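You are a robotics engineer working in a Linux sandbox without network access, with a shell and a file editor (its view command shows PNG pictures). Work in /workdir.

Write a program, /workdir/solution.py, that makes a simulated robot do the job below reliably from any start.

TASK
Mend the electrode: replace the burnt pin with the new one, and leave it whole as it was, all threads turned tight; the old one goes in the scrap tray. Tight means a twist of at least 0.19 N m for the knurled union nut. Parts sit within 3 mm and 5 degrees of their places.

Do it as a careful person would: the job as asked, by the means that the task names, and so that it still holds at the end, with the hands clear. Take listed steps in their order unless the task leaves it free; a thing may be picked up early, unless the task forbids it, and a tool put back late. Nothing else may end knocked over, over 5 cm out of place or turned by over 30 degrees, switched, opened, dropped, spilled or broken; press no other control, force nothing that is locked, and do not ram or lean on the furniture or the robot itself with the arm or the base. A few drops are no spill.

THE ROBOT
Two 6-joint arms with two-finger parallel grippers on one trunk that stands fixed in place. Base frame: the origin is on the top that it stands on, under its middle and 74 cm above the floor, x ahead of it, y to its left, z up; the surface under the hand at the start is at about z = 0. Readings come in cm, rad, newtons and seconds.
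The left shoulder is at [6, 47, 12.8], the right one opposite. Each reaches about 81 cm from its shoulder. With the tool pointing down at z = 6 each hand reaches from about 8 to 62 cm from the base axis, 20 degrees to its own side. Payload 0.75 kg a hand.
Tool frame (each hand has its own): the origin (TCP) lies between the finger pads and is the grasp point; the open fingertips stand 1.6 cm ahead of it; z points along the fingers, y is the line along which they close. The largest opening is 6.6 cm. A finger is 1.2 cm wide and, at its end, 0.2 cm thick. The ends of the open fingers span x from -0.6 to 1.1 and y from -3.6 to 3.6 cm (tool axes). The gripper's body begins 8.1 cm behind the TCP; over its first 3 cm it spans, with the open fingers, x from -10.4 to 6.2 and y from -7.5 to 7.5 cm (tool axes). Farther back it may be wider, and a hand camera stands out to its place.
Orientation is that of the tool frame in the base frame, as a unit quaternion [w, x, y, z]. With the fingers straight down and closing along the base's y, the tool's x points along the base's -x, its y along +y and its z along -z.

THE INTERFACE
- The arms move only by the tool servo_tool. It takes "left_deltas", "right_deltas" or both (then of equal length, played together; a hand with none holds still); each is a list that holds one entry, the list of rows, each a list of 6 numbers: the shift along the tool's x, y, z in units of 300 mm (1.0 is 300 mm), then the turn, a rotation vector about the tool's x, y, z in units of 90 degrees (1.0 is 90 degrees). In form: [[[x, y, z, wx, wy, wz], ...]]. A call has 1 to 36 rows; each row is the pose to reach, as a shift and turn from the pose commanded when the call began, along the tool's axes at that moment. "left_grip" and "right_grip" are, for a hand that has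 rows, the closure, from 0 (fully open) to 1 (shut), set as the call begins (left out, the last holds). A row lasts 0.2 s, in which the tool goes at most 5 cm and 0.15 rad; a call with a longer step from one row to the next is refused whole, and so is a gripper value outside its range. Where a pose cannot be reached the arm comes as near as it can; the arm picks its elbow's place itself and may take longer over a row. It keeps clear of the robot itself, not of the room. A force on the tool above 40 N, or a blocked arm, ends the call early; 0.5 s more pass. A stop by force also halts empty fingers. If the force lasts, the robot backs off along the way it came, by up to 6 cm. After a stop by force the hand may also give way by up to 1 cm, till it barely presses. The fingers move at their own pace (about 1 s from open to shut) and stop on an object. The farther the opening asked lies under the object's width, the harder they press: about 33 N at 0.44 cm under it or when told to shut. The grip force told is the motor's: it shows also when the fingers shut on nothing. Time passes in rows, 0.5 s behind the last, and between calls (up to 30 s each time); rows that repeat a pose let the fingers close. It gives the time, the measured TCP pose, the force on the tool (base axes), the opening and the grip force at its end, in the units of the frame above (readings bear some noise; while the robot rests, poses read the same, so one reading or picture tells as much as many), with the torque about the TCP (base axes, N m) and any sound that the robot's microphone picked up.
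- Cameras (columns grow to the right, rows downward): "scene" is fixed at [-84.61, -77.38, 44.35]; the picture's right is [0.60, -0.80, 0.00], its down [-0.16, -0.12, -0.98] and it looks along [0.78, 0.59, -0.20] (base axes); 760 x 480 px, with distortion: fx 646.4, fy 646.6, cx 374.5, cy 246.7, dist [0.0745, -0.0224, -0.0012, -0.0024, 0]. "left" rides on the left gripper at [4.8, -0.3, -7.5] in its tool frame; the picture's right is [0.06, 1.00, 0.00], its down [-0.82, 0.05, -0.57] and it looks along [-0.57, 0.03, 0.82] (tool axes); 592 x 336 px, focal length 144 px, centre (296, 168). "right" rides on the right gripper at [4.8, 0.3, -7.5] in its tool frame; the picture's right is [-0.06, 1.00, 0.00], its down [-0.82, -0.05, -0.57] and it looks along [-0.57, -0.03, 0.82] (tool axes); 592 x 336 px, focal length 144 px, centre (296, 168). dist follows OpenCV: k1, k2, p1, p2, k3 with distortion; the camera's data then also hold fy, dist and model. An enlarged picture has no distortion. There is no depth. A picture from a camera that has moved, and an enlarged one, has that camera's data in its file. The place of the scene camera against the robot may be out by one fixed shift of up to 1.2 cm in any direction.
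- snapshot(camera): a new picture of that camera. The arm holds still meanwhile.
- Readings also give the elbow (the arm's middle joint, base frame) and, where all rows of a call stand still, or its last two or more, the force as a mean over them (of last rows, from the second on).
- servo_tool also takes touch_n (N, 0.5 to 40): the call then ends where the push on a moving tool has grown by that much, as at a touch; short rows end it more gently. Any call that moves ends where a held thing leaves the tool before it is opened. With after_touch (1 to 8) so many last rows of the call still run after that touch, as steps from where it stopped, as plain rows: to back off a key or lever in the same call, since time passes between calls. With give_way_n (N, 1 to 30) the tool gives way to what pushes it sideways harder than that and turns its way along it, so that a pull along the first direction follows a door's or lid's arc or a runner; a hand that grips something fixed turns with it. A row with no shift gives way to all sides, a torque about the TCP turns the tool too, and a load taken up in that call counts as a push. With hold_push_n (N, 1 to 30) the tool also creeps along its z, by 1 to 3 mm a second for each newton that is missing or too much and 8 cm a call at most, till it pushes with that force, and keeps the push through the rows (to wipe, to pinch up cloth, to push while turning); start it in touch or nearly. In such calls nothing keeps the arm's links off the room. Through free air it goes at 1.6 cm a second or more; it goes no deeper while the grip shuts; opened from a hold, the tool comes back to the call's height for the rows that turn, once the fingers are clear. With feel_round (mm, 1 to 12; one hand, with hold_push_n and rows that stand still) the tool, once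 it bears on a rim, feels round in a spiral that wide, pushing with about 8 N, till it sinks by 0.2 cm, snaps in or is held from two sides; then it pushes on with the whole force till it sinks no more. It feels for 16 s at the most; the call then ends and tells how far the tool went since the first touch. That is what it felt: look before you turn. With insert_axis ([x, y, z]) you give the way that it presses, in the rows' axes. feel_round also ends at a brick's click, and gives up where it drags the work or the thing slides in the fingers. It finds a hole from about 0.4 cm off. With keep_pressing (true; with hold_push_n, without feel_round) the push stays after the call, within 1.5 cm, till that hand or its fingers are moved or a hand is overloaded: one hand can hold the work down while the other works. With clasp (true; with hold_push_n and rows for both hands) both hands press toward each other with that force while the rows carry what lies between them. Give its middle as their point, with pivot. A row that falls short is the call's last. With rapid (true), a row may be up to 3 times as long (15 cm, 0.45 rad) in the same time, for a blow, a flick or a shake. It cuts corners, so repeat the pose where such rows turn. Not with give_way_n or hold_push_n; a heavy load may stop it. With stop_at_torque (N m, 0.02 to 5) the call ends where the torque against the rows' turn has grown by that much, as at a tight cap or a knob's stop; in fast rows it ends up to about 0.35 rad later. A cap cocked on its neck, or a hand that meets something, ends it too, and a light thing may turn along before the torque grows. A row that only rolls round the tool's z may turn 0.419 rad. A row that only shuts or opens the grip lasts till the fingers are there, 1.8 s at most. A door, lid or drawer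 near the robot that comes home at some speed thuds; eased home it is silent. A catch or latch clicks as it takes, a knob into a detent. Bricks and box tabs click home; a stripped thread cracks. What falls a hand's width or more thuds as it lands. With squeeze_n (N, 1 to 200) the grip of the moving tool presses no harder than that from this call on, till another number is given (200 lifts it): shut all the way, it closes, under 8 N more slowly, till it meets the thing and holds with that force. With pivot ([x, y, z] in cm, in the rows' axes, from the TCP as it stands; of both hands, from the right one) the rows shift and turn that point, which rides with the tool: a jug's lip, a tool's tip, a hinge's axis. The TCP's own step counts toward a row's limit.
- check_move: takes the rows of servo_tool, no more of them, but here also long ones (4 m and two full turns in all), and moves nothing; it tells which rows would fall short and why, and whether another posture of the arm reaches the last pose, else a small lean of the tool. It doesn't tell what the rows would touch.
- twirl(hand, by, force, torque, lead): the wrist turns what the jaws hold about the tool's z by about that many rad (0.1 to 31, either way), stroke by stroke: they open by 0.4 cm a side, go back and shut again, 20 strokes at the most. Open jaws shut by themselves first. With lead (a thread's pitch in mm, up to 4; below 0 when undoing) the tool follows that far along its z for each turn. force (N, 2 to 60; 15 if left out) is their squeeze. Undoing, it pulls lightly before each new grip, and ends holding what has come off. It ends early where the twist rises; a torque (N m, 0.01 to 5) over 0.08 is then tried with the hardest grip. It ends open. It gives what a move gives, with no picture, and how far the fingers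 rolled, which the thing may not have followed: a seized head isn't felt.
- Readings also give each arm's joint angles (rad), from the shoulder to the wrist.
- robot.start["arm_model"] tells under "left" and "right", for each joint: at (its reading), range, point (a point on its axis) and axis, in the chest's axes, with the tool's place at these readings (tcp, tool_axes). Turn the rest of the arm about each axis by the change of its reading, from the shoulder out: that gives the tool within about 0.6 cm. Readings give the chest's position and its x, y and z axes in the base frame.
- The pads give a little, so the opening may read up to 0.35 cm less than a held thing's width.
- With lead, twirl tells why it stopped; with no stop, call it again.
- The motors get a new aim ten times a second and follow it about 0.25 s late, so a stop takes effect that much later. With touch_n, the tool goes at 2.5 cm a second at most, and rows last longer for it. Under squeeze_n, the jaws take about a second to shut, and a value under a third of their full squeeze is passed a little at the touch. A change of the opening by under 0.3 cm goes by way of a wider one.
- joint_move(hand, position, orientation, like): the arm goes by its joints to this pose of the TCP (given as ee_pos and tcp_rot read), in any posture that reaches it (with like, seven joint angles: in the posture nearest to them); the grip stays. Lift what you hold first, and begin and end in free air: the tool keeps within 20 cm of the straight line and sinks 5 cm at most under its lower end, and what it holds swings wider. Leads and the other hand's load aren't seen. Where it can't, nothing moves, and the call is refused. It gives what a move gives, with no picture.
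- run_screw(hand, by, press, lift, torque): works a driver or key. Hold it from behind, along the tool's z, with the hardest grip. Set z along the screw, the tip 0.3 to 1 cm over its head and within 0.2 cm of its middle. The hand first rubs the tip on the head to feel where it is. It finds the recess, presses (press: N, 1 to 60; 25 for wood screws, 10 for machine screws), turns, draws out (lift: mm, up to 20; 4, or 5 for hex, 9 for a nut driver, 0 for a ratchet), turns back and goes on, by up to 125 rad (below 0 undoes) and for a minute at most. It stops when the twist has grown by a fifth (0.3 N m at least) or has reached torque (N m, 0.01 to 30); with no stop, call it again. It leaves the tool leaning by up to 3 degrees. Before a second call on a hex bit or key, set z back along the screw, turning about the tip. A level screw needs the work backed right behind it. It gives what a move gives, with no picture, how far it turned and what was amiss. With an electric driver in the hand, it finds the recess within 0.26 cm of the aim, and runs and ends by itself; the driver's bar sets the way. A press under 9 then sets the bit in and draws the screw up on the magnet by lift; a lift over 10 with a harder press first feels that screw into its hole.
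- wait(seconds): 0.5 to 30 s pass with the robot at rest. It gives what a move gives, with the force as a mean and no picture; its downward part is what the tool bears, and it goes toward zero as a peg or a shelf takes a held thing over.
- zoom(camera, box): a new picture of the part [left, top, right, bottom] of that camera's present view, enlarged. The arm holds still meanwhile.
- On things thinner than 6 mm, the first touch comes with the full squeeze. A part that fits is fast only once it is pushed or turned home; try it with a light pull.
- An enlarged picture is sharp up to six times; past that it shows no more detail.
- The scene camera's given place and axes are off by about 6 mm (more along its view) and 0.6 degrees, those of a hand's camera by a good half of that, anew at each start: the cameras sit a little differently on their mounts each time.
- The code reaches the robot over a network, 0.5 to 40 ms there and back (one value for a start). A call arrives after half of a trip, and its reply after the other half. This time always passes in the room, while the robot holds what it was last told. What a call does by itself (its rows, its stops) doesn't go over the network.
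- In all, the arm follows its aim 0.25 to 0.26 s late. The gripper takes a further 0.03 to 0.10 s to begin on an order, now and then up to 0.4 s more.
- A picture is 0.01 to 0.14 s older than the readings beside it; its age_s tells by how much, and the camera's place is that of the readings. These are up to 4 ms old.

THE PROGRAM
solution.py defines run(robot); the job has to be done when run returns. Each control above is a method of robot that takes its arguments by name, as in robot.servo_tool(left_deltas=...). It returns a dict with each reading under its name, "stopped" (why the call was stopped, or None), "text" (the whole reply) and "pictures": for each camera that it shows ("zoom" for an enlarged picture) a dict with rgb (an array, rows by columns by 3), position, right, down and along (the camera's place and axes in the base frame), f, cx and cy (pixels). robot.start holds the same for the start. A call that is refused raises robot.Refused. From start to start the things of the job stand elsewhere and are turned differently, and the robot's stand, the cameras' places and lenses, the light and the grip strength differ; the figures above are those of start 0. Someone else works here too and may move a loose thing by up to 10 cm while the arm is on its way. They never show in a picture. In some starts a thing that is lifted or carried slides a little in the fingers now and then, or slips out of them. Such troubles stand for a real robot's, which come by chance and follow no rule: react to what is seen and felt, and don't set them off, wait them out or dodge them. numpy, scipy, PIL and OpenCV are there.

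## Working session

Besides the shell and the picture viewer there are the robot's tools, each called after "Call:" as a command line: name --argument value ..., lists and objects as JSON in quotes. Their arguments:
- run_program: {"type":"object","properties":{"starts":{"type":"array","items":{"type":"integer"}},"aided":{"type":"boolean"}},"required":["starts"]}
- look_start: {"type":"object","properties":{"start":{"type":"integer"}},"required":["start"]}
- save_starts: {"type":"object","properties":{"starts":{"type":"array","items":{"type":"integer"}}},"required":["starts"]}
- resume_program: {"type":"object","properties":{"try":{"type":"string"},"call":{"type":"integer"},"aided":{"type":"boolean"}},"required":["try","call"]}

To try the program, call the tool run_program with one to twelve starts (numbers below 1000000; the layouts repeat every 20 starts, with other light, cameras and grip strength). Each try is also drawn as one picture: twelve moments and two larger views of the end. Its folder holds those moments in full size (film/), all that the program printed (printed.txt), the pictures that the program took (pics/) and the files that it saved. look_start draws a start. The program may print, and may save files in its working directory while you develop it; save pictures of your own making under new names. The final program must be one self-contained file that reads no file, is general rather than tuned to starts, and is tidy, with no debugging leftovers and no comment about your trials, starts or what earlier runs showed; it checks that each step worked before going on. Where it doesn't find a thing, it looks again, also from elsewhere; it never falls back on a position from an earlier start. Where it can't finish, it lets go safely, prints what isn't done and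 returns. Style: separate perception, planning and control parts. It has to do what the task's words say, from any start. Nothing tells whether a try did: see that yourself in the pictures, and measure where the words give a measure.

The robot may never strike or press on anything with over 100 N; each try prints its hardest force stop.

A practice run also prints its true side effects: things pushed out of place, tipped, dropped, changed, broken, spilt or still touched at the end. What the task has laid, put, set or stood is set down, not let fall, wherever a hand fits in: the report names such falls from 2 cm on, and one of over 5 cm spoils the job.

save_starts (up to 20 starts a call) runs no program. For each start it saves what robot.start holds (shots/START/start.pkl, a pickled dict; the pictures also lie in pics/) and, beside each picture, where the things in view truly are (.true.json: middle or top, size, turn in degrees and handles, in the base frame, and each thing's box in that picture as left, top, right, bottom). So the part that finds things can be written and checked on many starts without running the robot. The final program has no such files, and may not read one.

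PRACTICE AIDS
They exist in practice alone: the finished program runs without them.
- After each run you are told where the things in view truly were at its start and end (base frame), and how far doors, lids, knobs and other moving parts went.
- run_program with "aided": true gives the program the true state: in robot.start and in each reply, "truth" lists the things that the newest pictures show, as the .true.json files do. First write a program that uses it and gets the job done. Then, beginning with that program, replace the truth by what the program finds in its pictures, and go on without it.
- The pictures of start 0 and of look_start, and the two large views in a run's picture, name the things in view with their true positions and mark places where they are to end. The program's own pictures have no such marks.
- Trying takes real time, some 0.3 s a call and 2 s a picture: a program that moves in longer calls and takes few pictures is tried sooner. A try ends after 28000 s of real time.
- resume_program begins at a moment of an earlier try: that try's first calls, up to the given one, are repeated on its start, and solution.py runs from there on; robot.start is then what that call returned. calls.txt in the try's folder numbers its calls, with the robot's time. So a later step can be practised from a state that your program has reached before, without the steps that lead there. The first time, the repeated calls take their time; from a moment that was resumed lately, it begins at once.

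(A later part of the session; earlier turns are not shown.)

```bash
cd /workdir; cat src/00_head.py src/10_geometry.py src/35_finding.py
```

```text
"""Mends the nut welder's lower electrode: nut off, head off, burnt pin out, and back with the new pin."""

from dataclasses import dataclass

import cv2
import numpy as np
from scipy.spatial.transform import Rotation


# --------------------------------------------------------------------------------------------------
# Geometry
# --------------------------------------------------------------------------------------------------

inv = np.linalg.inv
norm = np.linalg.norm
UP = np.array([0.0, 0.0, 1.0])
AXIS = np.zeros(3)  # the origin of the bench frame: the table under the electrode


def unit(v):
    return np.asarray(v, float) / (norm(v) + 1e-12)


def rotation(rotvec):
    return cv2.Rodrigues(np.asarray(rotvec, float))[0]


def rotvec_of(R):
    return Rotation.from_matrix(R).as_rotvec()


def pose(position=(0, 0, 0), R=np.eye(3)):
    T = np.eye(4)
    T[:3, :3], T[:3, 3] = R, position
    return T


def twist(x):
    """The pose for a shift x[:3] and a rotation vector x[3:]."""
    return pose(x[:3], rotation(x[3:6]))


def untwist(T):
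    return np.r_[T[:3, 3], rotvec_of(T[:3, :3])]


def apply(T, points):
    return np.asarray(points, float) @ T[:3, :3].T + T[:3, 3]


def shifted(T, shift):
    return pose(T[:3, 3] + shift, T[:3, :3])


def difference(A, B):
    """Shift and rotation vector, in the outer frame, that lead from A to B."""
    return np.r_[B[:3, 3] - A[:3, 3], rotvec_of(B[:3, :3] @ A[:3, :3].T)]


def between(A, B, share):
    d = difference(A, B) * share
    return pose(A[:3, 3] + d[:3], rotation(d[3:]) @ A[:3, :3])


def turn_onto(a, b):
    """The smallest rotation that takes direction a to direction b."""
    axis = np.cross(unit(a), unit(b))
    if norm(axis) < 1e-9 and np.dot(a, b) < 0:
        return rotation(np.pi * unit(np.cross(a, (0.6, 0.8, 0.1))))
    return rotation(unit(axis) * np.arctan2(norm(axis), unit(a) @ unit(b)))


def angle_between(a, b):
    return np.degrees(np.arccos(np.clip(unit(a) @ unit(b), -1, 1)))


def heading_of(v):
    return np.degrees(np.arctan2(v[1], v[0]))


def direction(heading):
    return np.array([np.cos(np.radians(heading)), np.sin(np.radians(heading)), 0.0])


def wrap(degrees):
    return (degrees + 180.0) % 360.0 - 180.0


def hand_down(position, heading, lean=0.0):
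    """Tool pose with the fingers down, the camera facing the heading and the tips leant that way."""
    R = rotation(UP * np.radians(heading)) @ rotation((0, -np.radians(lean), 0)) @ np.diag([-1.0, 1, -1])
    return pose(position, R)


class Kinematics:
    """The arm as its maker describes it: six joints, in the base frame."""

    JOINTS = [0, 1, 3, 4, 5, 6]

    def __init__(self, model, chest):
        self.at = np.array(model["at"])[self.JOINTS]
        self.limits = np.array(model["range"])[self.JOINTS]
        self.points = apply(chest, np.array(model["point"])[self.JOINTS])
        self.axes = np.array([chest[:3, :3] @ unit(model["axis"][j]) for j in self.JOINTS])
        u, _, v = np.linalg.svd(np.array(model["tool_axes"]).T)
        self.tool = chest @ pose(model["tcp"], u @ v)
        self.shoulder, elbow, wrist = self.points[[1, 2, 4]]
        self.reach = norm(elbow - self.shoulder) + norm(wrist - elbow)
        self.hand_length = norm(self.tool[:3, 3] - wrist)

    def chain(self, q):
        """Tool pose, and each joint's point and axis."""
        T, points, axes = np.eye(4), [], []
        for point, axis, angle in zip(self.points, self.axes, q - self.at):
            points.append(apply(T, point))
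            axes.append(T[:3, :3] @ axis)
            R = rotation(axis * angle)
            T = T @ pose(point - R @ point, R)
        return T @ self.tool, np.array(points), np.array(axes)

    def forward(self, q):
        return self.chain(q)[0]

    def allows(self, q, margin=0.06):
        return q is not None and bool(np.all((q > self.limits[:, 0] + margin) & (q < self.limits[:, 1] - margin)))

    def step(self, q, change, damping):
        """The change of the angles q that shifts and turns the tool by a little."""
        T, points, axes = self.chain(q)
        weight = np.array([1, 1, 1, 20, 20, 20.0])
        J = np.c_[np.cross(axes, T[:3, 3] - points), axes] * weight
        return np.linalg.solve(J @ J.T + damping * np.eye(6), J @ (change * weight))

    def placed(self, q, position, back=0.0):
        """The angles q, the first three changed so that a point behind the tool's origin gets to a position."""
        q = np.array(q, float)
        for _ in range(25):
            T, points, axes = self.chain(q)
            point = T[:3, 3] - back * T[:3, 2]
            if norm(position - point) < 1e-4:
                return q
            step = np.linalg.solve(np.cross(axes[:3], point - points[:3]).T, position - point)
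            q[:3] += step * min(1.0, 0.4 / np.abs(step).max())
        return None

    def inverse(self, T):
        """The joint angles that reach T with the elbow up and the forearm rolled least, or None."""
        wrist = apply(T, (0, 0, -self.hand_length))
        seed = np.r_[np.radians(heading_of(wrist - self.shoulder)), self.at[1:3], 0, 0, 0]
        q = self.placed(seed, wrist, self.hand_length) if norm(wrist - self.shoulder) < self.reach else None
        if q is None:
            return None
        straight, _, axes = self.chain(q)
        basis = np.array([axes[3], axes[4], np.cross(axes[3], axes[4])])
        M = basis @ T[:3, :3] @ straight[:3, :3].T @ basis.T
        sense = -np.sign(M[2, 0]) or 1.0
        q[3:] = (np.arctan2(sense * M[1, 0], -sense * M[2, 0]), sense * np.arccos(np.clip(M[0, 0], -1, 1)),
                 np.arctan2(sense * M[0, 1], sense * M[0, 2]) * np.sign(axes[3] @ axes[5]))
        for _ in range(4):
            q += self.step(q, difference(self.forward(q), T), damping=0.1)
        return q


# --------------------------------------------------------------------------------------------------
# Perception: finding things by their colour and shape
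# --------------------------------------------------------------------------------------------------

def disc(radius):
    return cv2.getStructuringElement(cv2.MORPH_ELLIPSE, (2 * int(radius) + 1,) * 2)


def near(mask, radius):
    return cv2.dilate(np.uint8(mask), disc(radius)) > 0


def table_tones(picture):
    """The tones of the bare table, from a wide picture taken from high above it."""
    steps = np.linspace(-20, 20, 41)
    below = picture.camera[:3, 3] * (1, 1, 0) + np.array([(x, y, 0) for x in steps for y in steps])
    pixels = picture.pixels_of(below)
    return np.median(picture.sample(pixels[picture.shows(pixels)][None])[0], axis=0)


def colour_mask(picture, colour):
    tones = cv2.GaussianBlur(picture.tones, (0, 0), 1.2) if colour == "table" else picture.tones
    bright, red, yellow = np.moveaxis(tones - picture.table, 2, 0)
    strength, hue = np.hypot(red, yellow), np.degrees(np.arctan2(yellow, red))
    if colour == "brass":
        mask = (strength > 0.2) & (hue > 45) & (hue < 85)
    elif colour == "copper":
        mask = (strength > 0.3) & (hue > 11) & (hue < 40)
    elif colour == "metal":
        mask = (strength > 0.25) & (hue > 11) & (hue < 85)
    elif colour == "red":
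        mask = (strength > 0.45) & (np.abs(hue) < 10)
    elif colour == "cream":
        mask = (yellow > 0.07) & (red > 0.025) & (bright > -0.1) & ~near(strength > 0.24, 2)
        mask |= near(mask, 0.5 * picture.f / picture.camera[2, 3]) & (picture.rgb.max(2) > 225) & (strength < 0.24)
    elif colour == "brown":
        mask = (red > 0.075) & (hue > 0) & (hue < 42) & (bright < 0.1) & ~near(strength > 0.42, 3)
    else:
        mask = (strength < 0.06) & (bright < 0.5) & (bright > -0.6)
    return np.uint8(mask & (picture.masked == 0))


@dataclass
class Blob:
    """A patch of one colour: its points on a level plane, their middle and its area (cm2)."""
    mask: np.ndarray
    points: np.ndarray
    place: np.ndarray
    area: float


def blobs(picture, colour, height, least_area):
    mask = cv2.morphologyEx(colour_mask(picture, colour), cv2.MORPH_CLOSE, disc(1))
    found = []
    for contour in cv2.findContours(mask, cv2.RETR_EXTERNAL, cv2.CHAIN_APPROX_SIMPLE)[0]:
        if cv2.contourArea(contour) < 6:
            continue
        filled = cv2.drawContours(np.zeros_like(mask), [contour], 0, 1, -1) > 0
        pixels = np.argwhere(filled)[:, ::-1]
        place = picture.on_level(pixels.mean(0), height)
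        seen = apply(inv(picture.camera), place)
        area = len(pixels) * (seen[2] / picture.f) ** 2 * seen[2] / norm(seen)
        if area > least_area and norm(seen) < 80:
            found.append(Blob(filled, picture.on_level(pixels, height), place, area))
    return found


def colour_share(picture, colour, points, unseen=0.0):
    """How many of those points that the picture shows have the colour."""
    pixels = picture.pixels_of(points)
    x, y = np.round(pixels[picture.shows(pixels)]).astype(int).T
    return colour_mask(picture, colour)[y, x].mean() if len(x) > 3 else unseen


def bare_share(picture, place, radius, unseen=0.0):
    """How much of a ring round a place shows bare table."""
    return colour_share(picture, "table", circle(radius, 0, ANY, 60, place)[:, :3], unseen)


def fitted_fingers(picture, expected, opening):
    """The tool's pose in the camera's frame by the open fingertips, and how much darker they are than what is round."""
    outline = finger_outline(opening)

    def fit(depth):
        T = slide_outline(picture, expected, lambda eye: outline, 56, [pose(depth * UP)], clip=0.15)
        T = pose(apply(T, UP) - expected[:3, 2], expected[:3, :3])
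        return fit_outline(picture, T, lambda eye: outline, [0.5] * 3 + [0.004] * 3, expected=expected)

    def contrast(fit):
        pixels, normals = project_outline(picture, fit.T, outline)
        outside, inside = picture.sample([pixels + 2.5 * normals, pixels - 2.5 * normals])[..., 0]
        return np.clip(outside - inside, 0, 0.5).mean() * fit.share

    best = max((fit(depth) for depth in np.linspace(-0.9, 0.9, 7)), key=contrast)
    return best, contrast(best)


def welder_candidates(picture):
    """Places and headings of what could be the welder, the likeliest first."""
    found = []
    for blob in blobs(picture, "metal", 5.0, 15):
        bare = bare_share(picture, blob.place, 10.0)
        if blob.area < 110 and bare > 0.5:
            long_side = np.linalg.eigh(np.cov(blob.points[:, :2].T))[1][:, 1]
            found.append((bare ** 3 * min(blob.area, 35), blob.place, wrap(2 * (heading_of(long_side) - 90)) / 2))
    return [(place, heading) for _, place, heading in sorted(found, key=lambda item: -item[0])]


def tray_place(picture):
    """The middle of the scrap tray and whether all of it shows, or None."""
    found = blobs(picture, "red", 2.0, 25)
    if not found:
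        return None
    tray = max(found, key=lambda blob: blob.area)
    middle, size, _ = cv2.minAreaRect(np.float32(tray.points[:, :2]))
    return np.r_[middle, 0.0], min(size) > 10.1 and max(size) > 13.3


def tray_contents(picture):
    """The area (cm2) that things cover inside the scrap tray."""
    found = blobs(picture, "red", 0.5, 25)
    if not found:
        return 0.0
    tray = max(found, key=lambda blob: blob.area)
    inside = cv2.fillConvexPoly(np.zeros_like(picture.masked), cv2.convexHull(np.argwhere(tray.mask)[:, ::-1]), 1)
    covered = cv2.erode(inside, disc(4)) & (1 - colour_mask(picture, "red")) & (picture.masked == 0)
    return tray.area * cv2.morphologyEx(covered, cv2.MORPH_OPEN, disc(2)).sum() / tray.mask.sum()


def on_welder(place):
    return (np.abs(place[0]) < 4.6) & (np.abs(place[1]) < 8.0)


def part_candidates(picture, part):
    """Blobs that have a part's colour and about its size."""
    largest = 2.6 * part.radius * max(part.height, 2 * part.radius) + 2
    return [blob for blob in blobs(picture, part.colour, part.height / 2, 0.9 * part.radius ** 2)
            if blob.area < largest and bare_share(picture, blob.place, part.radius + 3.0) > 0.3]


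@dataclass
class Sighting:
    """A part's pose in the bench frame, the tilt at which it rests, and how well the picture agrees."""
    pose: np.ndarray
    tilt: float
    merit: float


def fit_at_rest(picture, part, P):
    """Slides and turns a resting part's pose onto the edges. Returns it with the share of edges found."""
    upward = np.abs(P[2, :3])
    spread = np.r_[0.5 - 0.4 * upward, 0.005 + 0.2 * upward]
    fit = fit_outline(picture, inv(picture.camera) @ P, part.outline, spread, (8, 5, 4, 3))
    return picture.camera @ fit.T, fit.share


def followed_pose(picture, part, P):
    """The pose of a part that is expected to rest within a centimetre of P, or None."""
    reach = 2 * int(0.5 * picture.f / norm(picture.camera[:3, 3] - P[:3, 3]))
    slid = picture.camera @ slide_outline(picture, inv(picture.camera) @ P, part.outline, reach)
    middle = picture.on_level(picture.pixels_of(part.middle(slid)), part.middle(P)[2])
    P, share = fit_at_rest(picture, part, shifted(P, middle - part.middle(P)))
    shape = part.silhouette(picture, P)
    coloured = colour_mask(picture, part.colour)[shape].mean() if shape.any() else 0.0
    debug("follow", part.name, P[:3, 3], share, coloured)
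    return P if share > 0.42 and coloured > 0.15 else None


def slide_in_fingers(picture, part, tool, held):
    """How far a held part has clearly slid, in the tool's frame; tool is that frame in the camera's."""
    def fit(slide):
        return fit_outline(picture, tool @ shifted(held, slide), part.outline, [0.06] * 3 + [0.02] * 3, (8, 5, 3))

    slides = [(0, 0, z) for z in np.arange(0.2, 1.7, 0.15)] + [(x, 0, 0) for x in (-0.6, -0.45, -0.3, 0.3, 0.45, 0.6)]
    share, slide = max((fit(slide).share * (0.85 if slide[0] else 1), slide) for slide in slides)
    debug("held", part.name, fit((0, 0, 0)).share, share, np.array(slide))
    return np.array(slide) * (fit((0, 0, 0)).share < 0.75 * share)


def height_on_axis(picture, part):
    """The height of the foot of a part that sits upright on the electrode, or None."""
    beneath = [(1.5, 4.0, 7.5)] + [(0.5, 7.5, 11.2)] * (part in (HEAD, NUT)) + [(1.2, 7.5, 9.7)] * (part is NUT)

    def fit(height):
        def outline(eye):
            rows = part.outline(eye)
            return rows[~behind_cylinders(rows[:, :3] + height * UP, eye + height * UP, beneath)]
        spread = (0.03, 0.03, 0.1, 0.01, 0.01, 0.01)
        return fit_outline(picture, inv(picture.camera) @ pose(height * UP), outline, spread, (6, 4, 3))

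    best = max((fit(part.seat + rise) for rise in np.arange(-0.2, 2.5, 0.2)), key=lambda fit: fit.share)
    debug("seated", part.name, (picture.camera @ best.T)[:3, 3], best.share)
    return (picture.camera @ best.T)[2, 3] if best.share > {NEW_PIN: 0.4, BURNT_PIN: 0.8}.get(part, 0.62) else None


def resting_pose(picture, part, blob):
    """The way of lying on the table that explains a blob best."""
    def overlap(P):
        shape = part.silhouette(picture, P)
        return (shape & blob.mask).sum() / (shape | blob.mask).sum()

    def centred(tilt, heading):
        P = part.at_rest(blob.place, tilt, heading)
        for _ in range(2):
            shape = np.argwhere(part.silhouette(picture, P))[:, ::-1]
            if len(shape):
                P = shifted(P, blob.place - picture.on_level(shape.mean(0), blob.place[2]))
        return P

    sightings = []
    for tilt in part.rests:
        for headings in (range(0, 180, 15), range(180, 360, 15)) if 0 < tilt < 180 else ([0],):
            P, share = fit_at_rest(picture, part, max((centred(tilt, heading) for heading in headings), key=overlap))
            sightings.append(Sighting(P, tilt, overlap(P) * (0.5 + 0.5 * share)))
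    debug("   rests", [(s.tilt, round(float(s.merit), 2)) for s in sightings])
    return max(sightings, key=lambda sighting: sighting.merit)


class TableMap:
    """How far each place on the table lies from any thing, and from tall things, by the latest pictures."""

    CELL, HALF = 0.5, 45

    def __init__(self):
        steps = np.arange(-self.HALF, self.HALF + 0.01, self.CELL)
        self.shape = (len(steps), len(steps))
        self.places = np.stack(np.meshgrid(steps, steps, 0.0, indexing="ij"), -1).reshape(-1, 3)
        self.bare, self.taken = np.zeros((2, len(self.places)), np.uint8)
        self.room, self.room_from_tall = np.zeros((2, len(self.places)))

    def add(self, picture, trunk, left_out=False):
        """Takes in a wide picture; the pixels that are left out count as bare table.

        Whatever covers much of the table is taken as tall, but for the welder and the robot's trunk.
        """
        pixels, seen = picture.pixels_of(self.places), apply(inv(picture.camera), self.places)
        shown = picture.shows(pixels) & (seen[:, 2] > 1) & (norm(seen, axis=1) < 2.2 * picture.camera[2, 3])
        shown &= ~behind_cylinders(self.places, picture.camera[:3, 3], [(2.6, 0, 11.5)])
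        x, y = np.round(pixels[shown]).astype(int).T
        self.bare[shown] = cv2.medianBlur(colour_mask(picture, "table") | left_out, 3)[y, x]
        self.taken[shown] = 1 - self.bare[shown]
        self.bare[on_welder(self.places.T)] = 0
        bulky = cv2.morphologyEx(self.taken.reshape(self.shape), cv2.MORPH_CLOSE, disc(2))
        bulky = cv2.morphologyEx(bulky, cv2.MORPH_OPEN, disc(6))
        _, labels, stats, _ = cv2.connectedComponentsWithStats(bulky)
        sizes = np.maximum(stats[:, cv2.CC_STAT_WIDTH], stats[:, cv2.CC_STAT_HEIGHT]) * self.CELL
        tall = bulky & (sizes[labels] > 22) & ~np.isin(labels, labels.ravel()[self.index([AXIS, trunk])])
        bare, inside, outside = (cv2.distanceTransform(mask.reshape(self.shape), cv2.DIST_L2, 5).ravel() * self.CELL
                                 for mask in (self.bare, tall, 1 - tall))
        self.room, self.room_from_tall = bare, np.minimum(outside, 99) - inside

    def room_at(self, points):
        return self.room[self.index(points)]

    def index(self, points):
        cells = np.round((np.asarray(points)[..., :2] + self.HALF) / self.CELL).astype(int)
        cells = np.clip(cells, 0, self.shape[0] - 1)
        return cells[..., 0] * self.shape[0] + cells[..., 1]
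```

```bash
cd /workdir; cat src/50_planning.py src/60_arm.py
```

```text
# --------------------------------------------------------------------------------------------------
# Planning
# --------------------------------------------------------------------------------------------------

class Trouble(Exception):
    """A step did not work."""


class FellShort(Trouble):
    """The arm ended a move early, as it could not take a pose on the way."""


class Lost(Trouble):
    """A part is not where it was thought to be; the place is where it was last known."""

    def __init__(self, message, part, place):
        super().__init__(message)
        self.part, self.place = part, place


FULL_OPENING = 6.6
PAD_MIDDLE = np.array([0.2, 0, 0])   # where an upright part's axis is to pass, in the tool's frame
PAD_END = np.array([0.35, 0, 1.0])   # where the axis of a part that is to be turned is to pass
BODY = np.array([(x, y, z) for x, half in ((-10.4, 3), (-7, 4), (-3, 7.5), (0, 7.5), (3, 7.5), (6.2, 4))
                 for y in np.linspace(-half, half, 5) for z in (-8.3, -11)]
                + [(x, y, z) for x in (-3, 3) for y in (-3, 3) for z in (-16, -22)])
CARRY_HEIGHT = 16.0                  # of the tool; whatever it holds then clears the electrode
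BODY_CLEAR_HEIGHT = 19.5             # of the tool; the gripper's body then clears all that stands on the table
SAFE_HEIGHT = 31.0                   # of the tool; the fingers then clear it too
LEANS = sorted(range(-30, 60, 3), key=abs)  # of the fingers, away from the shoulder
LEAN_BACK = -35                      # the most that the hand can lean back with its fingertips on the table
SETTING_LEANS = [*range(LEAN_BACK, 27), *range(49, 54)]  # between these two ranges the wrist would be straight


def fingertips(T, opening):
    return apply(T, [(x, side * (opening / 2 + 0.1), 1.6) for side in (-1, 1) for x in (-0.15, 0.86)])


def tip_height(T):
    return fingertips(T, 0)[:, 2].min()


def tool_over(place, heading, lean=0.0):
    """The tool pose that has the middle of its pads at a place."""
    return hand_down(place, heading, lean) @ pose(-PAD_MIDDLE)


def tool_holding(held, foot, heading, lean=0.0):
    """The tool pose that stands a part, held at that pose in the tool's frame, with its foot at a place."""
    level = hand_down((0, 0, 0), 0)[:3, :3]
    R = hand_down(foot, heading, lean)[:3, :3] @ level.T @ turn_onto(level @ held[:3, 2], UP) @ level
    return pose(foot - R @ held[:3, 3], R)


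def tool_setting(part, held, place, heading, lean):
    """The tool pose that rests a held part, or else the fingertips, on the level of a place, with the part over it."""
    T = hand_down(AXIS, heading, lean)
    P = T @ held
    lowest = min(P[2, 3] - part.depth(P[:3, 2]), tip_height(T) - 0.05)
    return shifted(T, place - np.r_[part.middle(P)[:2], lowest])


def held_axis(held, lean):
    """The direction of a held part's axis when the hand has that lean and the heading zero."""
    return hand_down(AXIS, 0, lean)[:3, :3] @ held[:3, 2]


def turns_needed(tilt):
    """How often a part with that tilt has to be taken up and tipped to stand upright."""
    return np.ceil(tilt / 100)


def best_rest(part, held):
    """The tilt nearest to upright at which a held part can be laid down, and the hand's lean for it."""
    tilts = np.array([angle_between(held_axis(held, lean), UP) for lean in SETTING_LEANS])
    options = [(turns_needed(rest) + miss / 20 + abs(lean) / 500 + 9 * (miss > 14), rest, lean)
               for rest in part.rests for miss, lean in zip(np.abs(tilts - rest), SETTING_LEANS)]
    return min(options)[1:]


@dataclass
class Grasp:
    """The tool's pose and the fingers' opening to take a part, and whether it can then go into the welder."""
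    T: np.ndarray
    opening: float
    upright: bool


@dataclass
class Placing:
    """A place on the table, the hand's heading and lean to set a part down there, and the part's tilt then."""
    place: np.ndarray
    heading: float
    lean: float
    tilt: float


class Planner:
    """Chooses poses for one arm from its build and from the map of the table."""

    def __init__(self, calibration, table_map):
        self.calibration, self.kinematics, self.map = calibration, calibration.kinematics, table_map

    def shoulder(self):
        return apply(inv(self.calibration.bench()), self.kinematics.shoulder)

    def azimuth(self, place):
        """The heading from the shoulder to a place: with it, the wrist is not rolled."""
        return heading_of(np.asarray(place)[:2] - self.shoulder()[:2])

    def joints(self, T):
        """The joint angles for a pose that lies well within the arm's reach, or None."""
        wrist = apply(T, (0, 0, -self.kinematics.hand_length)) - self.shoulder()
        if 14 < norm(wrist[:2]) and norm(wrist) < 0.975 * self.kinematics.reach:
            q = self.calibration.joints_for(T)
            return q if self.kinematics.allows(q, 0.1) else None
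        return None

    def reaches(self, T):
        return self.joints(T) is not None

    def first_reached(self, poses):
        for T in poses:
            if self.reaches(T):
                return T
        raise Trouble("a place is out of the arm's reach")

    def passing_distance(self, start, end):
        """How near a straight way comes to the trunk, seen from above."""
        way, trunk = (end - start)[:2], (self.calibration.trunk() - start)[:2]
        return norm(trunk - np.clip(trunk @ unit(way), 0, norm(way)) * unit(way))

    def passes_trunk(self, place):
        """Whether the arm gets to a place without meeting the trunk."""
        way, trunk = ((point - self.shoulder()) * (1, 1, 0) for point in (place, self.calibration.trunk()))
        in_front = np.cross(way, trunk)[2] > 0 or norm(way) < norm(trunk)
        return in_front and self.passing_distance(self.shoulder(), place) > 5

    def before_trunk(self, place):
        while not self.passes_trunk(place):
            place = place + (1.0, 0, 0)
        return place

    def within_reach(self, T):
        """The pose, moved clear of the trunk, with the fingers leant as far as the arm needs to get there."""
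        place = self.before_trunk(T[:3, 3])
        across = np.cross(direction(self.azimuth(place)), UP)
        return self.first_reached(pose(place, rotation(across * np.radians(lean)) @ T[:3, :3]) for lean in LEANS)

    def hover(self, place, height, turn=0.0, back=0.0):
        """A pose over a place, or some way back from it so that the camera has it in full view."""
        heading = self.azimuth(place) + turn
        return self.within_reach(tool_over(np.r_[place[:2], height] - back * direction(heading), heading))

    def view(self, place, distance):
        """A pose from which the camera sees a place at some distance, clear of the fingers and their load."""
        point, place = self.calibration.mount()[:3, 3] + distance * UP, self.before_trunk(place)
        return self.first_reached(hand_down(place, self.azimuth(place), lean) @ pose(-point) for lean in LEANS)

    def clear_height(self, *places):
        """How high the tool has to go along some places for the hand to clear the tall things near them."""
        way = np.vstack([np.linspace(a, b, 30) for a, b in zip(places, places[1:] + places[-1:])])
        room = self.map.room_from_tall[self.map.index(way)].min()
        return CARRY_HEIGHT if room > 11 else BODY_CLEAR_HEIGHT if room > 4.5 else SAFE_HEIGHT + 1

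    def close_view(self, place, back):
        """A pose for a close look at a place on the table."""
        return self.hover(place, np.clip(self.clear_height(place), CARRY_HEIGHT + 1, BODY_CLEAR_HEIGHT), back=back)

    def route(self, start, goal):
        """Poses that lead to a goal: up clear of all things, across with the fingers down, and round the trunk."""
        def over(T):
            return self.within_reach(hand_down(np.r_[T[:2, 3], height], heading_of(T[:3, 1]) - 90))

        if norm((goal - start)[:2, 3]) < 2 and angle_between(goal[:3, 2], start[:3, 2]) < 20:
            return [goal]
        detour = [AXIS] if self.passing_distance(start[:3, 3], goal[:3, 3]) < 7.5 else []
        height = self.clear_height(start[:3, 3], *detour, goal[:3, 3])
        up, down = ([over(T)] if T[2, 3] < height - 1.0 else [] for T in (start, goal))
        return up + [self.hover(place, height) for place in detour] + down + [goal]

    def approachable(self, place):
        """Whether a place lies within the arm's range, and not in a tall thing."""
        return 8 < norm((place - self.shoulder())[:2]) < 68 and self.map.room_from_tall[self.map.index(place)] > 0

    def crowding(self, T):
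        """How near the hand's body comes to tall things, the trunk, the electrode and, low down, to anything."""
        body = apply(T, BODY)
        from_tall = self.map.room_from_tall[self.map.index(body)] + 0.2 * np.maximum(body[:, 2] - 9, 0)
        from_trunk = norm((body - self.calibration.trunk())[:, :2], axis=1)
        from_electrode = np.maximum(norm(body[:, :2], axis=1) - 1, body[:, 2] - 10.5)
        from_things = np.maximum(self.map.room_at(body), body[:, 2] - 4.5)
        return max(0, 1 - from_tall.min(), 5 - from_trunk.min(), 4 - 2 * from_electrode.min(), 2 - from_things.min())

    def awkwardness(self, T):
        """What speaks against working at a pose: crowding, a wrist that is nearly straight, a rolled forearm."""
        postures = [self.joints(T), self.joints(shifted(T, 3 * UP))]
        if any(q is None or abs(q[4]) < 0.2 or abs(q[3]) > 1.0 for q in postures) or not self.passes_trunk(T[:3, 3]):
            return np.inf
        return self.crowding(T) + 5 * max(0, 0.35 - abs(postures[0][4]))

    def grasps(self, part, sighting):
        """All the ways to take a resting part, each with what speaks against it."""
        P, tilt, azimuth = sighting.pose, sighting.tilt, self.azimuth(sighting.pose[:3, 3])
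        lying = 0 < tilt < 180
        for step in range(0, 360, 90 if lying else 15):
            heading = step + (heading_of(P[:3, 2]) if lying else azimuth)
            end_on = lying and step % 180 != 0
            height = part.height / 2 if end_on else part.rests[tilt]
            width = part.height if end_on else part.diameter(height)
            for lean in (0, LEAN_BACK, -18, 12, 24, 36):
                upright = tilt == 0 and lean == 0
                if upright:
                    T = tool_over(apply(P, UP * part.grip), heading)
                else:
                    T = hand_down(apply(P, UP * height), heading, lean) @ pose(-PAD_END)
                    T = shifted(T, UP * max(0, 0.15 - tip_height(T)))
                cost = self.awkwardness(T) + abs(wrap(heading - azimuth)) / 150 + abs(lean) / 60 + 2 * end_on
                if cost < np.inf and not upright and part is not BURNT_PIN:
                    cost += 2 + 2 * turns_needed(best_rest(part, inv(T) @ P)[0])
                for opening in np.minimum((FULL_OPENING, width + 2, width + 1), FULL_OPENING):
                    room = self.map.room_at(fingertips(T, opening)).min() if tip_height(T) < 2.3 else 1.0
                    yield cost + 5 * max(0, 1 - room) + 1.2 / (opening - width), Grasp(T, opening, upright)

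    def grasp(self, part, sighting, failed):
        """The best way to take a resting part; poses that have failed are shunned."""
        def repeats(T):
            return sum(norm(difference(T, other) * (1, 1, 1, 4, 4, 4)) < 1.5 for other in failed)

        cost, grasp = min(((cost + 1.5 * repeats(grasp.T), grasp) for cost, grasp in self.grasps(part, sighting)),
                          key=lambda option: option[0])
        debug("grasp", cost, grasp.T[:3, 3], "turn", wrap(heading_of(grasp.T[:3, 1]) - 90 - self.azimuth(grasp.T[:3, 3])), "lean", angle_between(grasp.T[:3, 2], -UP) * np.sign(-grasp.T[2, 0]), "open", grasp.opening)
        if cost == np.inf:
            raise Trouble(f"the {part.name} is out of the arm's reach")
        return grasp

    def spots(self):
        """Roomy places on the table with what speaks against them; the best, near the welder, come first."""
        places, room, room_from_tall = self.map.places, self.map.room, self.map.room_from_tall
        trunk = self.calibration.trunk()
        from_shoulder, from_trunk = (norm((places - point)[:, :2], axis=1) for point in (self.shoulder(), trunk))
        usable = (from_shoulder > 22) & (from_shoulder < 51) & (from_trunk > 14) & (places % 1 == 0).all(1)
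        usable &= (places[:, 0] > trunk[0] + 4) & (room > 2.8) & (room_from_tall > 5)
        cost = 0.08 * norm(places, axis=1) - np.minimum(room, 6) - 0.3 * np.minimum(room_from_tall, 13)
        cost -= 0.1 * np.minimum(places[:, 0] - trunk[0], 14)
        return [(cost[k], places[k]) for k in np.flatnonzero(usable)[np.argsort(cost[usable])]]

    def drawback(self, part, held, placing):
        """What speaks against a placing, and against tipping the part from there if it is not yet upright."""
        poses = [tool_setting(part, held, placing.place, placing.heading, placing.lean)]
        if placing.tilt != 0:
            top = heading_of((poses[0] @ held)[:3, 2]) if placing.tilt < 180 else self.azimuth(placing.place)
            poses.append(hand_down(placing.place + 1.5 * UP, top, LEAN_BACK))
        if self.map.room_at(placing.place) < 2.8 or max(self.crowding(T) for T in poses) > 0.5:
            return np.inf
        return sum(self.awkwardness(T) for T in poses)

    def placing(self, part, held):
        """Where and how to set a held part down, as nearly upright as it goes and with its top outward, or None."""
        tilt, lean = best_rest(part, held)
        turn = np.clip(-heading_of(held_axis(held, lean)), -155, 155) if 0 < tilt < 180 else 0
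        least, best = np.inf, None
        for cost, place in self.spots():
            if cost >= least:
                break
            placing = Placing(place, self.azimuth(place) + turn, lean, tilt)
            cost += 4 * self.drawback(part, held, placing)
            if cost < least:
                least, best = cost, placing
        debug("placing", tilt, lean, turn, least, best and best.place)
        return best

    def tray_pose(self, held, tray):
        """The tool pose that puts a pin on the tray's floor, leaning at least so far that it will lie down inside."""
        heading = self.azimuth(tray)
        for lean in range(0, 58, 3):
            for short in (0.3, 1.3) if 41 < angle_between(held_axis(held, lean), UP) else ():
                T = tool_setting(BURNT_PIN, held, tray - short * direction(heading) + 0.4 * UP, heading, lean)
                if self.reaches(shifted(T, 4 * UP)):
                    return T
        raise Trouble("the scrap tray is out of the arm's reach")


# --------------------------------------------------------------------------------------------------
# Control: one arm
# --------------------------------------------------------------------------------------------------

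class Link:
    """The robot, with its latest readings."""

    def __init__(self, robot):
        self.robot = robot
        self.readings = dict(robot.start)

    def call(self, name, **arguments):
        try:
            reply = getattr(self.robot, name)(**arguments)
        except self.robot.Refused as refusal:
            raise Trouble(f"the robot refused a call: {refusal}") from refusal
        self.readings.update(reply)
        return reply


class Arm:
    """Moves a soft, sticky arm to true poses in the bench frame.

    The joints trail their aim by friction and by a sag. A slight tremble of the aim overcomes the
    friction; the sag is learnt in free air, and the arm aims beyond its goal by as much.
    """

    TREMBLE = np.array([0.009, 0.02, -0.012, 0.005, 0.007, 0.012])
    FADE = (1.0, 0.9, 0.8, 0.7, 0.55, 0.0)
    ROW_TURN = 0.13

    def __init__(self, link, side):
        self.link, self.side = link, side
        start = link.readings
        chest = pose(start["chest position"], np.array(start["chest axes"], float).T)
        self.kinematics = Kinematics(start["arm_model"][side], chest)
        mount = inv(self.reported()) @ Picture(start["pictures"][side]).reported
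        self.calibration = Calibration(self.kinematics, mount)
        self.sag = np.array([0.0, 0.012, 0.01, 0.0, 0.0, 0.0])
        self.aim = self.joints() - self.sag
        self.part = self.held = self.width = None  # what the fingers hold, its pose in the tool's frame and its width

    def reading(self, name):
        return self.link.readings[f"{self.side}_{name}"]

    def reported(self):
        w, x, y, z = self.reading("tcp_rot")
        return pose(self.reading("ee_pos"), Rotation.from_quat([x, y, z, w]).as_matrix())

    def joints(self):
        return np.array(self.reading("joint angles"))[Kinematics.JOINTS]

    def opening(self):
        return self.reading("grip_width")

    def pose(self):
        """The tool's true pose."""
        return self.calibration.correction(self.joints()) @ self.reported()

    def aim_for(self, T):
        q = self.calibration.joints_for(T)
        if not self.kinematics.allows(q):
            raise Trouble(f"the {self.side} arm does not reach {np.round(T[:3, 3])}")
        return q - self.sag

    def play(self, aims, **options):
        """Runs through a list of joint aims, one row each."""
        for first in range(0, len(aims), 36):
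            batch, origin = aims[first:first + 36], inv(self.kinematics.forward(self.aim))
            rows = [untwist(origin @ self.kinematics.forward(q)) / np.repeat([30, np.pi / 2], 3) for q in batch]
            reply = self.link.call("servo_tool", **{f"{self.side}_deltas": [np.array(rows).tolist()]}, **options)
            short = "out of reach" in reply["text"]
            if reply["stopped"]:
                self.link.call("wait", seconds=1.5)
            self.aim = self.joints() - self.sag if short or reply["stopped"] else batch[-1].copy()
            if self.part and self.opening() < 0.7 * self.width:
                part, self.part = self.part, None
                raise Lost(f"the {part.name} slipped out of the fingers", part, self.pose()[:3, 3])
            if reply["stopped"]:
                raise Trouble(f"the {self.side} arm was stopped: {reply['stopped']}")
            if short:
                raise FellShort(f"the {self.side} arm fell short of its goal")

    def line(self, goal, step):
        """Joint aims that take the tool straight from the present aim to the goal, while the wrist turns evenly."""
        start, end = (self.kinematics.forward(q)[:3, 3] for q in (self.aim, goal))
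        count = int(np.ceil(max(norm(end - start) / step, np.abs(goal - self.aim).sum() / self.ROW_TURN, 1)))
        aims = [self.kinematics.placed(self.aim + share * (goal - self.aim), start + share * (end - start))
                for share in np.arange(1, count + 1) / count]
        if any(aim is None for aim in aims):
            raise Trouble(f"the {self.side} arm has no straight way")
        return aims

    def travel(self, T, step=2.0):
        """Goes straight to a pose through free air, to within a centimetre or two."""
        for tries_left in (2, 1, 0):
            aims = self.line(self.aim_for(T), step)
            try:
                return self.play(aims + aims[-1:])
            except FellShort:
                if not tries_left and norm((self.pose() - T)[:3, 3]) > 2.5:
                    raise

    def roll(self, degrees):
        """Turns the empty hand about its fingers' direction, counterclockwise as seen from behind."""
        count = int(np.ceil(abs(degrees) / 21))
        self.play([self.aim - np.r_[np.zeros(5), np.radians(degrees) * (k + 1) / count] for k in range(count)])

    def tremble(self, aims):
        shares = [1.0] * len(aims) + list(self.FADE)
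        aims = aims + aims[-1:] * len(self.FADE)
        self.play([aim + self.TREMBLE * share * (-1) ** k for k, (aim, share) in enumerate(zip(aims, shares))])

    def glide(self, T, step=0.25):
        """Goes slowly and straight to a pose, yielding to what it touches. Returns how far off it stays."""
        self.tremble(self.line(self.aim_for(T), step))
        debug("glide", T[:3, 3], "miss", self.pose()[:3, 3] - T[:3, 3], np.degrees(difference(T, self.pose())[3:]))
        return self.pose()[:3, 3] - T[:3, 3]

    def glide_through(self, poses):
        self.tremble([self.aim_for(T) for T in poses])

    def feel_round(self, T, radius):
        """Glides in a widening spiral round a pose, and back to it."""
        shares = np.linspace(0, 1, 28)
        self.glide_through([shifted(T, radius * share ** 0.6 * direction(900 * share)) for share in shares] + [T, T])

    def twist(self, samples=1):
        """The torque (N m) with which something resists a clockwise turn of the hand, as seen from above."""
        torques = [self.reading("torque")[2]]
        while len(torques) < samples:
            self.link.call("wait", seconds=0.5)
            torques.append(self.reading("torque")[2])
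        return np.mean(torques)

    def learn_sag(self, T, gain):
        self.sag += gain * self.kinematics.step(self.joints(), difference(T, self.pose()), damping=2.0)

    def settle(self, T, tolerance=0.1, blocked=2.2):
        """Brings the tool to a pose in free air, to within the tolerance (cm) if it can."""
        for _ in range(6):
            miss = self.glide(T, 0.5)
            if norm(miss) > blocked:
                raise Trouble("something is in the hand's way")
            self.learn_sag(T, 0.9 if norm(miss) > 0.25 else 0.5)
            if norm(miss * (1, 1, 0.5)) < tolerance:
                break
        debug("  sag", self.sag * 1e3)

    def open(self, opening=FULL_OPENING):
        self.part = None
        self.play([self.aim] * 6, **{f"{self.side}_grip": float(np.clip(1 - opening / FULL_OPENING, 0, 1))})

    def grasp(self, part, P, upright=True):
        """Shuts the fingers on a part that has the pose P, and tells whether they have got it."""
        before, tolerance = self.opening(), 0.15 + 0.05 * part.width if upright else np.inf
        self.open(0.0)
        if self.opening() > part.width + tolerance:  # the fingertips have met something wider, lower down
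            self.open(before)
            self.glide(shifted(self.pose(), 0.35 * UP))
            self.open(0.0)
        debug("shut", self.opening())
        if self.opening() < 0.6 or abs(self.opening() - part.width) > tolerance:
            self.open(before)
            return False
        self.part, self.held, self.width = part, inv(self.pose()) @ P, self.opening()
        self.held[1, 3] -= part.middle(self.held)[1]
        return True

    def foot(self):
        """Where the held part's foot is."""
        return (self.pose() @ self.held)[:3, 3]
```

```bash
cd /workdir; cat src/70_eye.py src/90_run.py; sed -n 1,230p src/80_job.py
```

```text
# --------------------------------------------------------------------------------------------------
# Perception: looking through the hand's camera
# --------------------------------------------------------------------------------------------------

class Eye:
    """Takes pictures from where the arm stands, and keeps the calibration and the map up to date."""

    def __init__(self, arm):
        self.arm, self.link, self.calibration = arm, arm.link, arm.calibration
        self.lens = self.link.readings["pictures"][arm.side]
        self.table = None
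        self.map = TableMap()

    def picture(self, target=None, width=None, with_load=False):
        """A wide picture, or an enlarged one that shows so many centimetres round a point."""
        arm, lens = self.arm, self.lens
        if target is None:
            data = self.link.call("snapshot", camera=arm.side)["pictures"][arm.side]
        else:
            x, y, depth = apply(inv(arm.pose() @ self.calibration.mount()), target)
            size, scale = np.array(lens["rgb"].shape[1::-1]), lens["f"] / max(depth, 1.0)
            part = size * np.clip(width * scale / size[1], 1 / 6, 1)
            corner = np.clip(np.array([x, y]) * scale + (lens["cx"], lens["cy"]) - part / 2, 0, size - part)
            box = np.round(np.r_[corner, corner + part]).astype(int).tolist()
            data = self.link.call("zoom", camera=arm.side, box=box)["pictures"]["zoom"]
        picture = Picture(data)
        self.calibration.mounts.append(inv(arm.reported()) @ picture.reported)
        picture.camera = self.calibration.camera(arm.joints(), picture.reported)
        for hull in finger_hulls(arm.opening()):
            picture.mask(apply(inv(self.calibration.mount()), hull), 3)
        if arm.part and not with_load:
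            picture.mask(apply(inv(self.calibration.mount()) @ arm.held, arm.part.hull()), 3)
        if self.table is None and target is None:
            self.table = table_tones(picture)
        picture.table = self.table
        keep(arm, data, picture)
        return picture

    def overview(self):
        picture = self.picture()
        self.map.add(picture, self.calibration.trunk())
        return picture

    def map_round(self, part, P):
        """Maps what lies round a part, without the part itself."""
        picture = self.picture()
        self.map.add(picture, self.calibration.trunk(), near(part.silhouette(picture, P), 2))

    def sight_fingers(self):
        """Refines the camera's seat by the open fingertips."""
        picture = self.picture(apply(self.arm.pose(), (0, 0, 1.2)), 6.4)
        picture.masked[:] = 0
        outline = finger_outline(self.arm.opening())
        expected = inv(self.calibration.mount())
        T = slide_outline(picture, expected, lambda eye: outline, 44, [pose(UP * z) for z in (-0.5, 0, 0.5)])
        T = pose(apply(T, UP) - expected[:3, 2], expected[:3, :3])
        fit = fit_outline(picture, T, lambda eye: outline, [0.5] * 3 + [0.004] * 3, expected=expected)
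        debug("fingers", fit.share, untwist(inv(expected) @ fit.T))
        if fit.share > 0.8:
            fit.information[3:], fit.information[:, 3:] = 0, 0
            self.calibration.add_sight(fit)
        return fit.share > 0.8

    def sight_welder(self, model, search=False):
        """Refines the calibration by the welder's edges. A search allows for its place to be only guessed."""
        picture = self.picture((0, 0, 3), 22 if search else 16)
        T = expected = inv(picture.camera) @ self.calibration.welder()
        if search:
            variants = [twist((0, 0, z, 0, 0, turn)) for z in (-1, 0, 1) for turn in np.linspace(-0.35, 0.35, 15)]
            T = slide_outline(picture, T, model, 60, variants)
        else:
            T = slide_outline(picture, T, model, 20)
        tilts = np.linspace(-0.15, 0.15, 5) if search else (-0.05, 0, 0.05)
        fit = max((fit_outline(picture, T @ twist((0, 0, 0, a, b, 0)), model, [2.0] * 3 + [0.1] * 3)
                   for a in tilts for b in tilts), key=lambda fit: fit.count)
        debug("welder", fit.share, fit.count, untwist(inv(expected) @ fit.T) * [1, 1, 1, 57.3, 57.3, 57.3])
        if fit.share > 0.7 and fit.count > 80:
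            self.calibration.add_sight(fit, self.arm.joints(), picture.reported)
        return fit.share > 0.7 and fit.count > 80

    def sight_part(self, part, near, within):
        """The part as it rests on the table within some distance of a place, or None."""
        picture = self.picture(np.r_[near[:2], part.height / 2], 2 * within + 7)
        found = [resting_pose(picture, part, blob) for blob in part_candidates(picture, part)
                 if norm((blob.place - near)[:2]) < within + 1]
        best = max(found, key=lambda sighting: sighting.merit, default=None)
        debug("sight", part.name, best and (best.pose[:3, 3], best.tilt, round(best.merit, 2)))
        return best if best and best.merit > 0.55 else None

    def follow_part(self, part, P):
        return followed_pose(self.picture(part.middle(P), 9), part, P)

    def sight_held(self):
        """Follows the held part's slide in the fingers."""
        arm, part = self.arm, self.arm.part
        picture = self.picture(apply(arm.pose() @ arm.held, UP * part.height * 0.6), 5.8, with_load=True)
        arm.held = shifted(arm.held, slide_in_fingers(picture, part, inv(self.calibration.mount()), arm.held))

    def sight_seated(self, part):
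        """The height of a part's foot on the electrode, or None if it does not show there."""
        return height_on_axis(self.picture(UP * (part.seat + part.height), 8), part)


def run(robot):
    job = Job(robot)
    steps = [("parking the idle arm", job.park_idle_arm), ("finding the welder", job.find_welder),
             ("measuring the welder's place", job.calibrate), ("taking off the union nut", job.put_aside, NUT),
             ("taking off the head", job.put_aside, HEAD), ("scrapping the burnt pin", job.scrap_burnt_pin),
             ("fitting the new pin", job.fit, NEW_PIN), ("fitting the head", job.fit, HEAD),
             ("tightening the union nut", job.fit, NUT)]
    while steps and job.attempt(*steps[0][1:]):
        checkpoint(job.link, job, steps[0][0])
        steps.pop(0)
    if not job.attempt(job.withdraw):
        steps.append(("taking the hand clear",))
    print("Not done: " + ", ".join(name for name, *_ in steps) + "." if steps else "The electrode is mended.")


# --------------------------------------------------------------------------------------------------
# Control: the job
# --------------------------------------------------------------------------------------------------

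PITCH = 0.15              # of the union nut's thread
THREAD_START = 7.35       # height of the nut's foot where its thread takes
THREAD_DEGREES = 1440     # from there to its seat
STROKE = (-145, 35)       # the hand's turns against the arm's heading between which it works the nut
SNUG = 0.2                # twist reading (N m) that stands out from the wrist's own friction
TIGHT, TIGHT_AT_SLIP = 0.45, 0.33  # twist readings: the 0.19 N m asked for, that friction, and a margin

# Heights of a part's foot on its way into the electrode: through free air, in touch with it, and at rest.
WAYS_IN = {NEW_PIN: ((10.2, 9.4, 8.7, 8.0), (6.9,), NEW_PIN.seat),
           HEAD: ((13.7, 12.9, 12.2, 11.5), (10.5, 9.3, 8.0), HEAD.seat),
           NUT: ((11.6, 10.8, 10.0, 9.3, 8.6), (7.6,), THREAD_START + 0.1)}


class Job:
    def __init__(self, robot):
        self.link = Link(robot)
        self.arm, self.idle_arm = Arm(self.link, "right"), Arm(self.link, "left")
        self.eye = Eye(self.arm)
        self.plan = Planner(self.arm.calibration, self.eye.map)
        self.on_electrode = {part: part.seat for part in (NUT, HEAD, BURNT_PIN)}  # with the heights of their feet
        self.places, self.tray, self.failed_grasps = {}, None, []

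    # Getting about

    def go(self, goal):
        for T in self.plan.route(self.arm.pose(), goal):
            self.arm.travel(T)

    def heading(self):
        return self.plan.azimuth(AXIS)

    def lookouts(self):
        """Poses from which the camera sees the table, one part after the other."""
        heading = self.heading()
        for along, across, turn in ((-6, 0, 0), (-16, 0, 0), (-8, 3, 70), (-8, 0, -70), (6, 0, 0), (-24, -8, -60),
                                    (-14, 0, 150), (10, -6, -50)):
            yield self.plan.hover(along * direction(heading) + across * direction(heading + 90), 24, turn)

    # Finding the welder

    def park_idle_arm(self):
        shoulder = self.idle_arm.kinematics.shoulder
        self.idle_arm.travel(hand_down((shoulder[0] + 20, shoulder[1] - 4, SAFE_HEIGHT + 1), -10))

    def find_welder(self):
        calibration = self.arm.calibration
        for x, y, heading in ((17, -10, 0), (26, -12, 0), (14, -22, 60), (14, -4, -30)):
            calibration.start_from(AXIS, 0)
            self.arm.travel(self.plan.within_reach(hand_down((x, y, SAFE_HEIGHT), heading)))
            if not calibration.sights:
                self.eye.sight_fingers()
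            for place, _ in welder_candidates(self.eye.picture())[:2]:
                calibration.start_from(AXIS, 0)
                self.arm.travel(self.plan.hover(place, SAFE_HEIGHT, back=4))
                for closer, turn in welder_candidates(self.eye.picture()):
                    if norm((closer - place)[:2]) < 9:
                        calibration.start_from(closer, turn)
                        if self.eye.sight_welder(assembled_outline, search=True):
                            return
                        break
        raise Trouble("the welder was not found")

    def calibrate(self):
        """Looks at the welder from several sides, and at the table round it."""
        sights = 0
        for height, turn, back in ((23, 0, 2), (21, -75, -1), (15, -60, 0), (17, 50, 0), (15, 0, -1), (14, -15, 0)):
            self.arm.travel(self.plan.hover(AXIS, height, turn, back))
            sights += self.eye.sight_welder(assembled_outline)
            if all(sight[0] is not None for sight in self.arm.calibration.sights):
                self.eye.sight_fingers()
            if height > 16:
                found = tray_place(self.eye.overview())
                self.tray = found[0] if found else self.tray
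        if sights < 3:
            raise Trouble("the welder does not look as it should")

    # Taking parts off the electrode

    def draw_out(self, rises):
        """Lifts the held part straight up, a little at a time, so that nothing jams."""
        start, part = self.arm.pose(), self.arm.part
        for rise in rises:
            goal = shifted(start, rise * UP)
            for _ in range(3):
                miss = self.arm.glide(goal)
                if miss[2] < -0.9:
                    self.arm.glide(start)
                    self.arm.open()
                    raise Trouble(f"the {part.name} does not come free")
                self.arm.learn_sag(goal, 0.5)
                if norm(miss[:2]) < 0.08 + 0.04 * rise:
                    break
        del self.on_electrode[part]

    def take_off(self, part):
        """Lifts a loose part off the electrode, if the fingers find it there."""
        level = self.on_electrode[part]
        T = tool_over(UP * (level + part.grip), self.heading())
        self.go(shifted(T, 4.5 * UP))
        self.arm.open(part.width + 2.6)
        self.arm.settle(shifted(T, 2 * UP), 0.2)
        self.arm.settle(T)
        if self.arm.grasp(part, pose(UP * level)):
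            self.draw_out((0.8, 1.6, 2.5, 3.4, 5.0) if part is HEAD else (1.0, 2.4, 4.0))
        else:
            del self.on_electrode[part]

    def nut_grip(self, level, turn):
        return tool_over(UP * (level + NUT.grip), self.heading() + turn)

    def grasp_nut(self, level, turn):
        self.arm.settle(self.nut_grip(level, turn), 0.15)
        return self.arm.grasp(NUT, pose(UP * level))

    def turn_nut(self, levels, turns):
        """Glides round the electrode's axis, from the first level and turn to the second."""
        count = int(np.ceil(abs(turns[1] - turns[0]) / 6))
        self.arm.glide_through([self.nut_grip(level, turn) for level, turn in
                                np.linspace(*zip(levels, turns), count + 1)[1:]])

    def unscrew_nut(self):
        """Undoes the nut half a turn at a time, pulling lightly, until it follows the pull."""
        level, (first, last) = self.on_electrode[NUT], STROKE
        self.go(shifted(self.nut_grip(level, first), 6 * UP))
        self.arm.open()
        self.arm.settle(shifted(self.nut_grip(level, first), 2.5 * UP), 0.25)
        for _ in range(16):
            if not self.grasp_nut(level, first):
                del self.on_electrode[NUT]
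                return
            start = self.arm.pose()[2, 3] - NUT.grip
            self.turn_nut((start, start + 0.5), STROKE)
            if self.arm.pose()[2, 3] - NUT.grip > start + 0.3:
                self.draw_out((1.2, 2.6, 5.0))
                return
            self.arm.glide(self.nut_grip(start + PITCH / 2, last))
            self.arm.open()
            self.arm.roll(first - last)
            level = self.on_electrode[NUT] = min(level + PITCH / 2, THREAD_START)
        raise Trouble("the union nut does not come off")

    # Setting parts down on the table

    def find_room(self, part, held):
        """A placing for a part that is, or will be, held in that way. Looks round the table if need be."""
        for lookout in self.lookouts():
            placing = self.plan.placing(part, held)
            if placing:
                return placing
            self.go(lookout)
            self.eye.overview()
        raise Trouble("there is no room on the table")

    def approach_room(self):
        """Carries the held part to a placing that still looks free from close by."""
        for _ in range(4):
            placing = self.find_room(self.arm.part, self.arm.held)
            self.go(self.plan.close_view(placing.place, back=4))
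            self.eye.overview()
            if self.plan.drawback(self.arm.part, self.arm.held, placing) < np.inf:
                return placing
        raise Trouble("no place on the table stays free")

    def lower_onto(self, T):
        """Glides down to a pose, and on till the hand bears on something. Returns the pose of that touch."""
        for depth in (0.35, 0.8, 1.3):
            if self.arm.glide(shifted(T, -depth * UP))[2] > 0.2:
                return pose(np.r_[T[:2, 3], self.arm.pose()[2, 3]], T[:3, :3])
        raise Trouble("the hand did not feel the table")

    def set_down(self):
        """Sets the held part on the table, as nearly upright as the hand can turn it."""
        part = self.arm.part
        placing = self.approach_room()
        self.eye.sight_held()
        T = tool_setting(part, self.arm.held, placing.place, placing.heading, placing.lean)
        self.go(shifted(T, 3 * UP))
        if bare_share(self.eye.picture(), placing.place, 2.6, unseen=1.0) < 0.85:
            raise Trouble("the place on the table is no longer free")
        self.arm.settle(shifted(T, 1.2 * UP), 0.25)
        T = self.lower_onto(T)
        self.arm.glide(T)
        self.arm.open()
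        self.places[part] = placing.place
        self.arm.glide(shifted(T, (max(part.height, 2 * part.radius) - tip_height(T) + 1.2) * UP), 0.5)

    # Finding and fetching loose parts

    def search(self, part):
        """Looks for a part on the table: first where it was, then from place after place."""
        known = [self.plan.close_view(self.places[part], back=1)] if part in self.places else []
        for lookout in known + list(self.lookouts()):
            self.go(lookout)
            candidates = [blob for blob in part_candidates(self.eye.overview(), part)
                          if self.plan.approachable(blob.place) and not on_welder(blob.place)]
            for blob in sorted(candidates, key=lambda blob: -blob.area)[:3]:
                self.go(self.plan.close_view(blob.place, back=1))
                sighting = self.eye.sight_part(part, blob.place, 2.5)
                if sighting:
                    self.places[part] = part.middle(sighting.pose)
                    return sighting
        raise Lost(f"the {part.name} was not found", part, self.places.get(part, AXIS))

    def pick_up(self, part, P, grasp):
        """Takes a resting part, looking again at each stage of the way down."""
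        T, top = grasp.T, P[2, 3] + part.depth(-P[:3, 2])
        high, low = top + 1.2 - tip_height(T), max(0, 1.3 - tip_height(T))
        self.go(self.plan.within_reach(shifted(T, (high + 2) * UP)))
        self.arm.open(grasp.opening)
        for rise, tolerance, blocked in ((high, 0.25, 2.2), (low, 0.12, 1.1)):
            self.arm.settle(shifted(T, rise * UP), tolerance, blocked)
            now = self.eye.follow_part(part, P)
            if now is None:
                raise Trouble(f"the {part.name} is no longer where it was")
            shift = (part.middle(now) - part.middle(P)) * (1, 1, 0)
            T, P = shifted(T, shift), shifted(P, shift)
        if norm((T - self.arm.pose())[:2, 3]) > 0.2:
            self.arm.settle(shifted(T, low * UP))
        if not grasp.upright and low > 0.6:
            touch = self.lower_onto(shifted(T, -tip_height(T) * UP))
            debug("touch", tip_height(touch))
            T, P = shifted(T, tip_height(touch) * UP), shifted(P, tip_height(touch) * UP)
        if low > 0:
            self.arm.glide(T)
```

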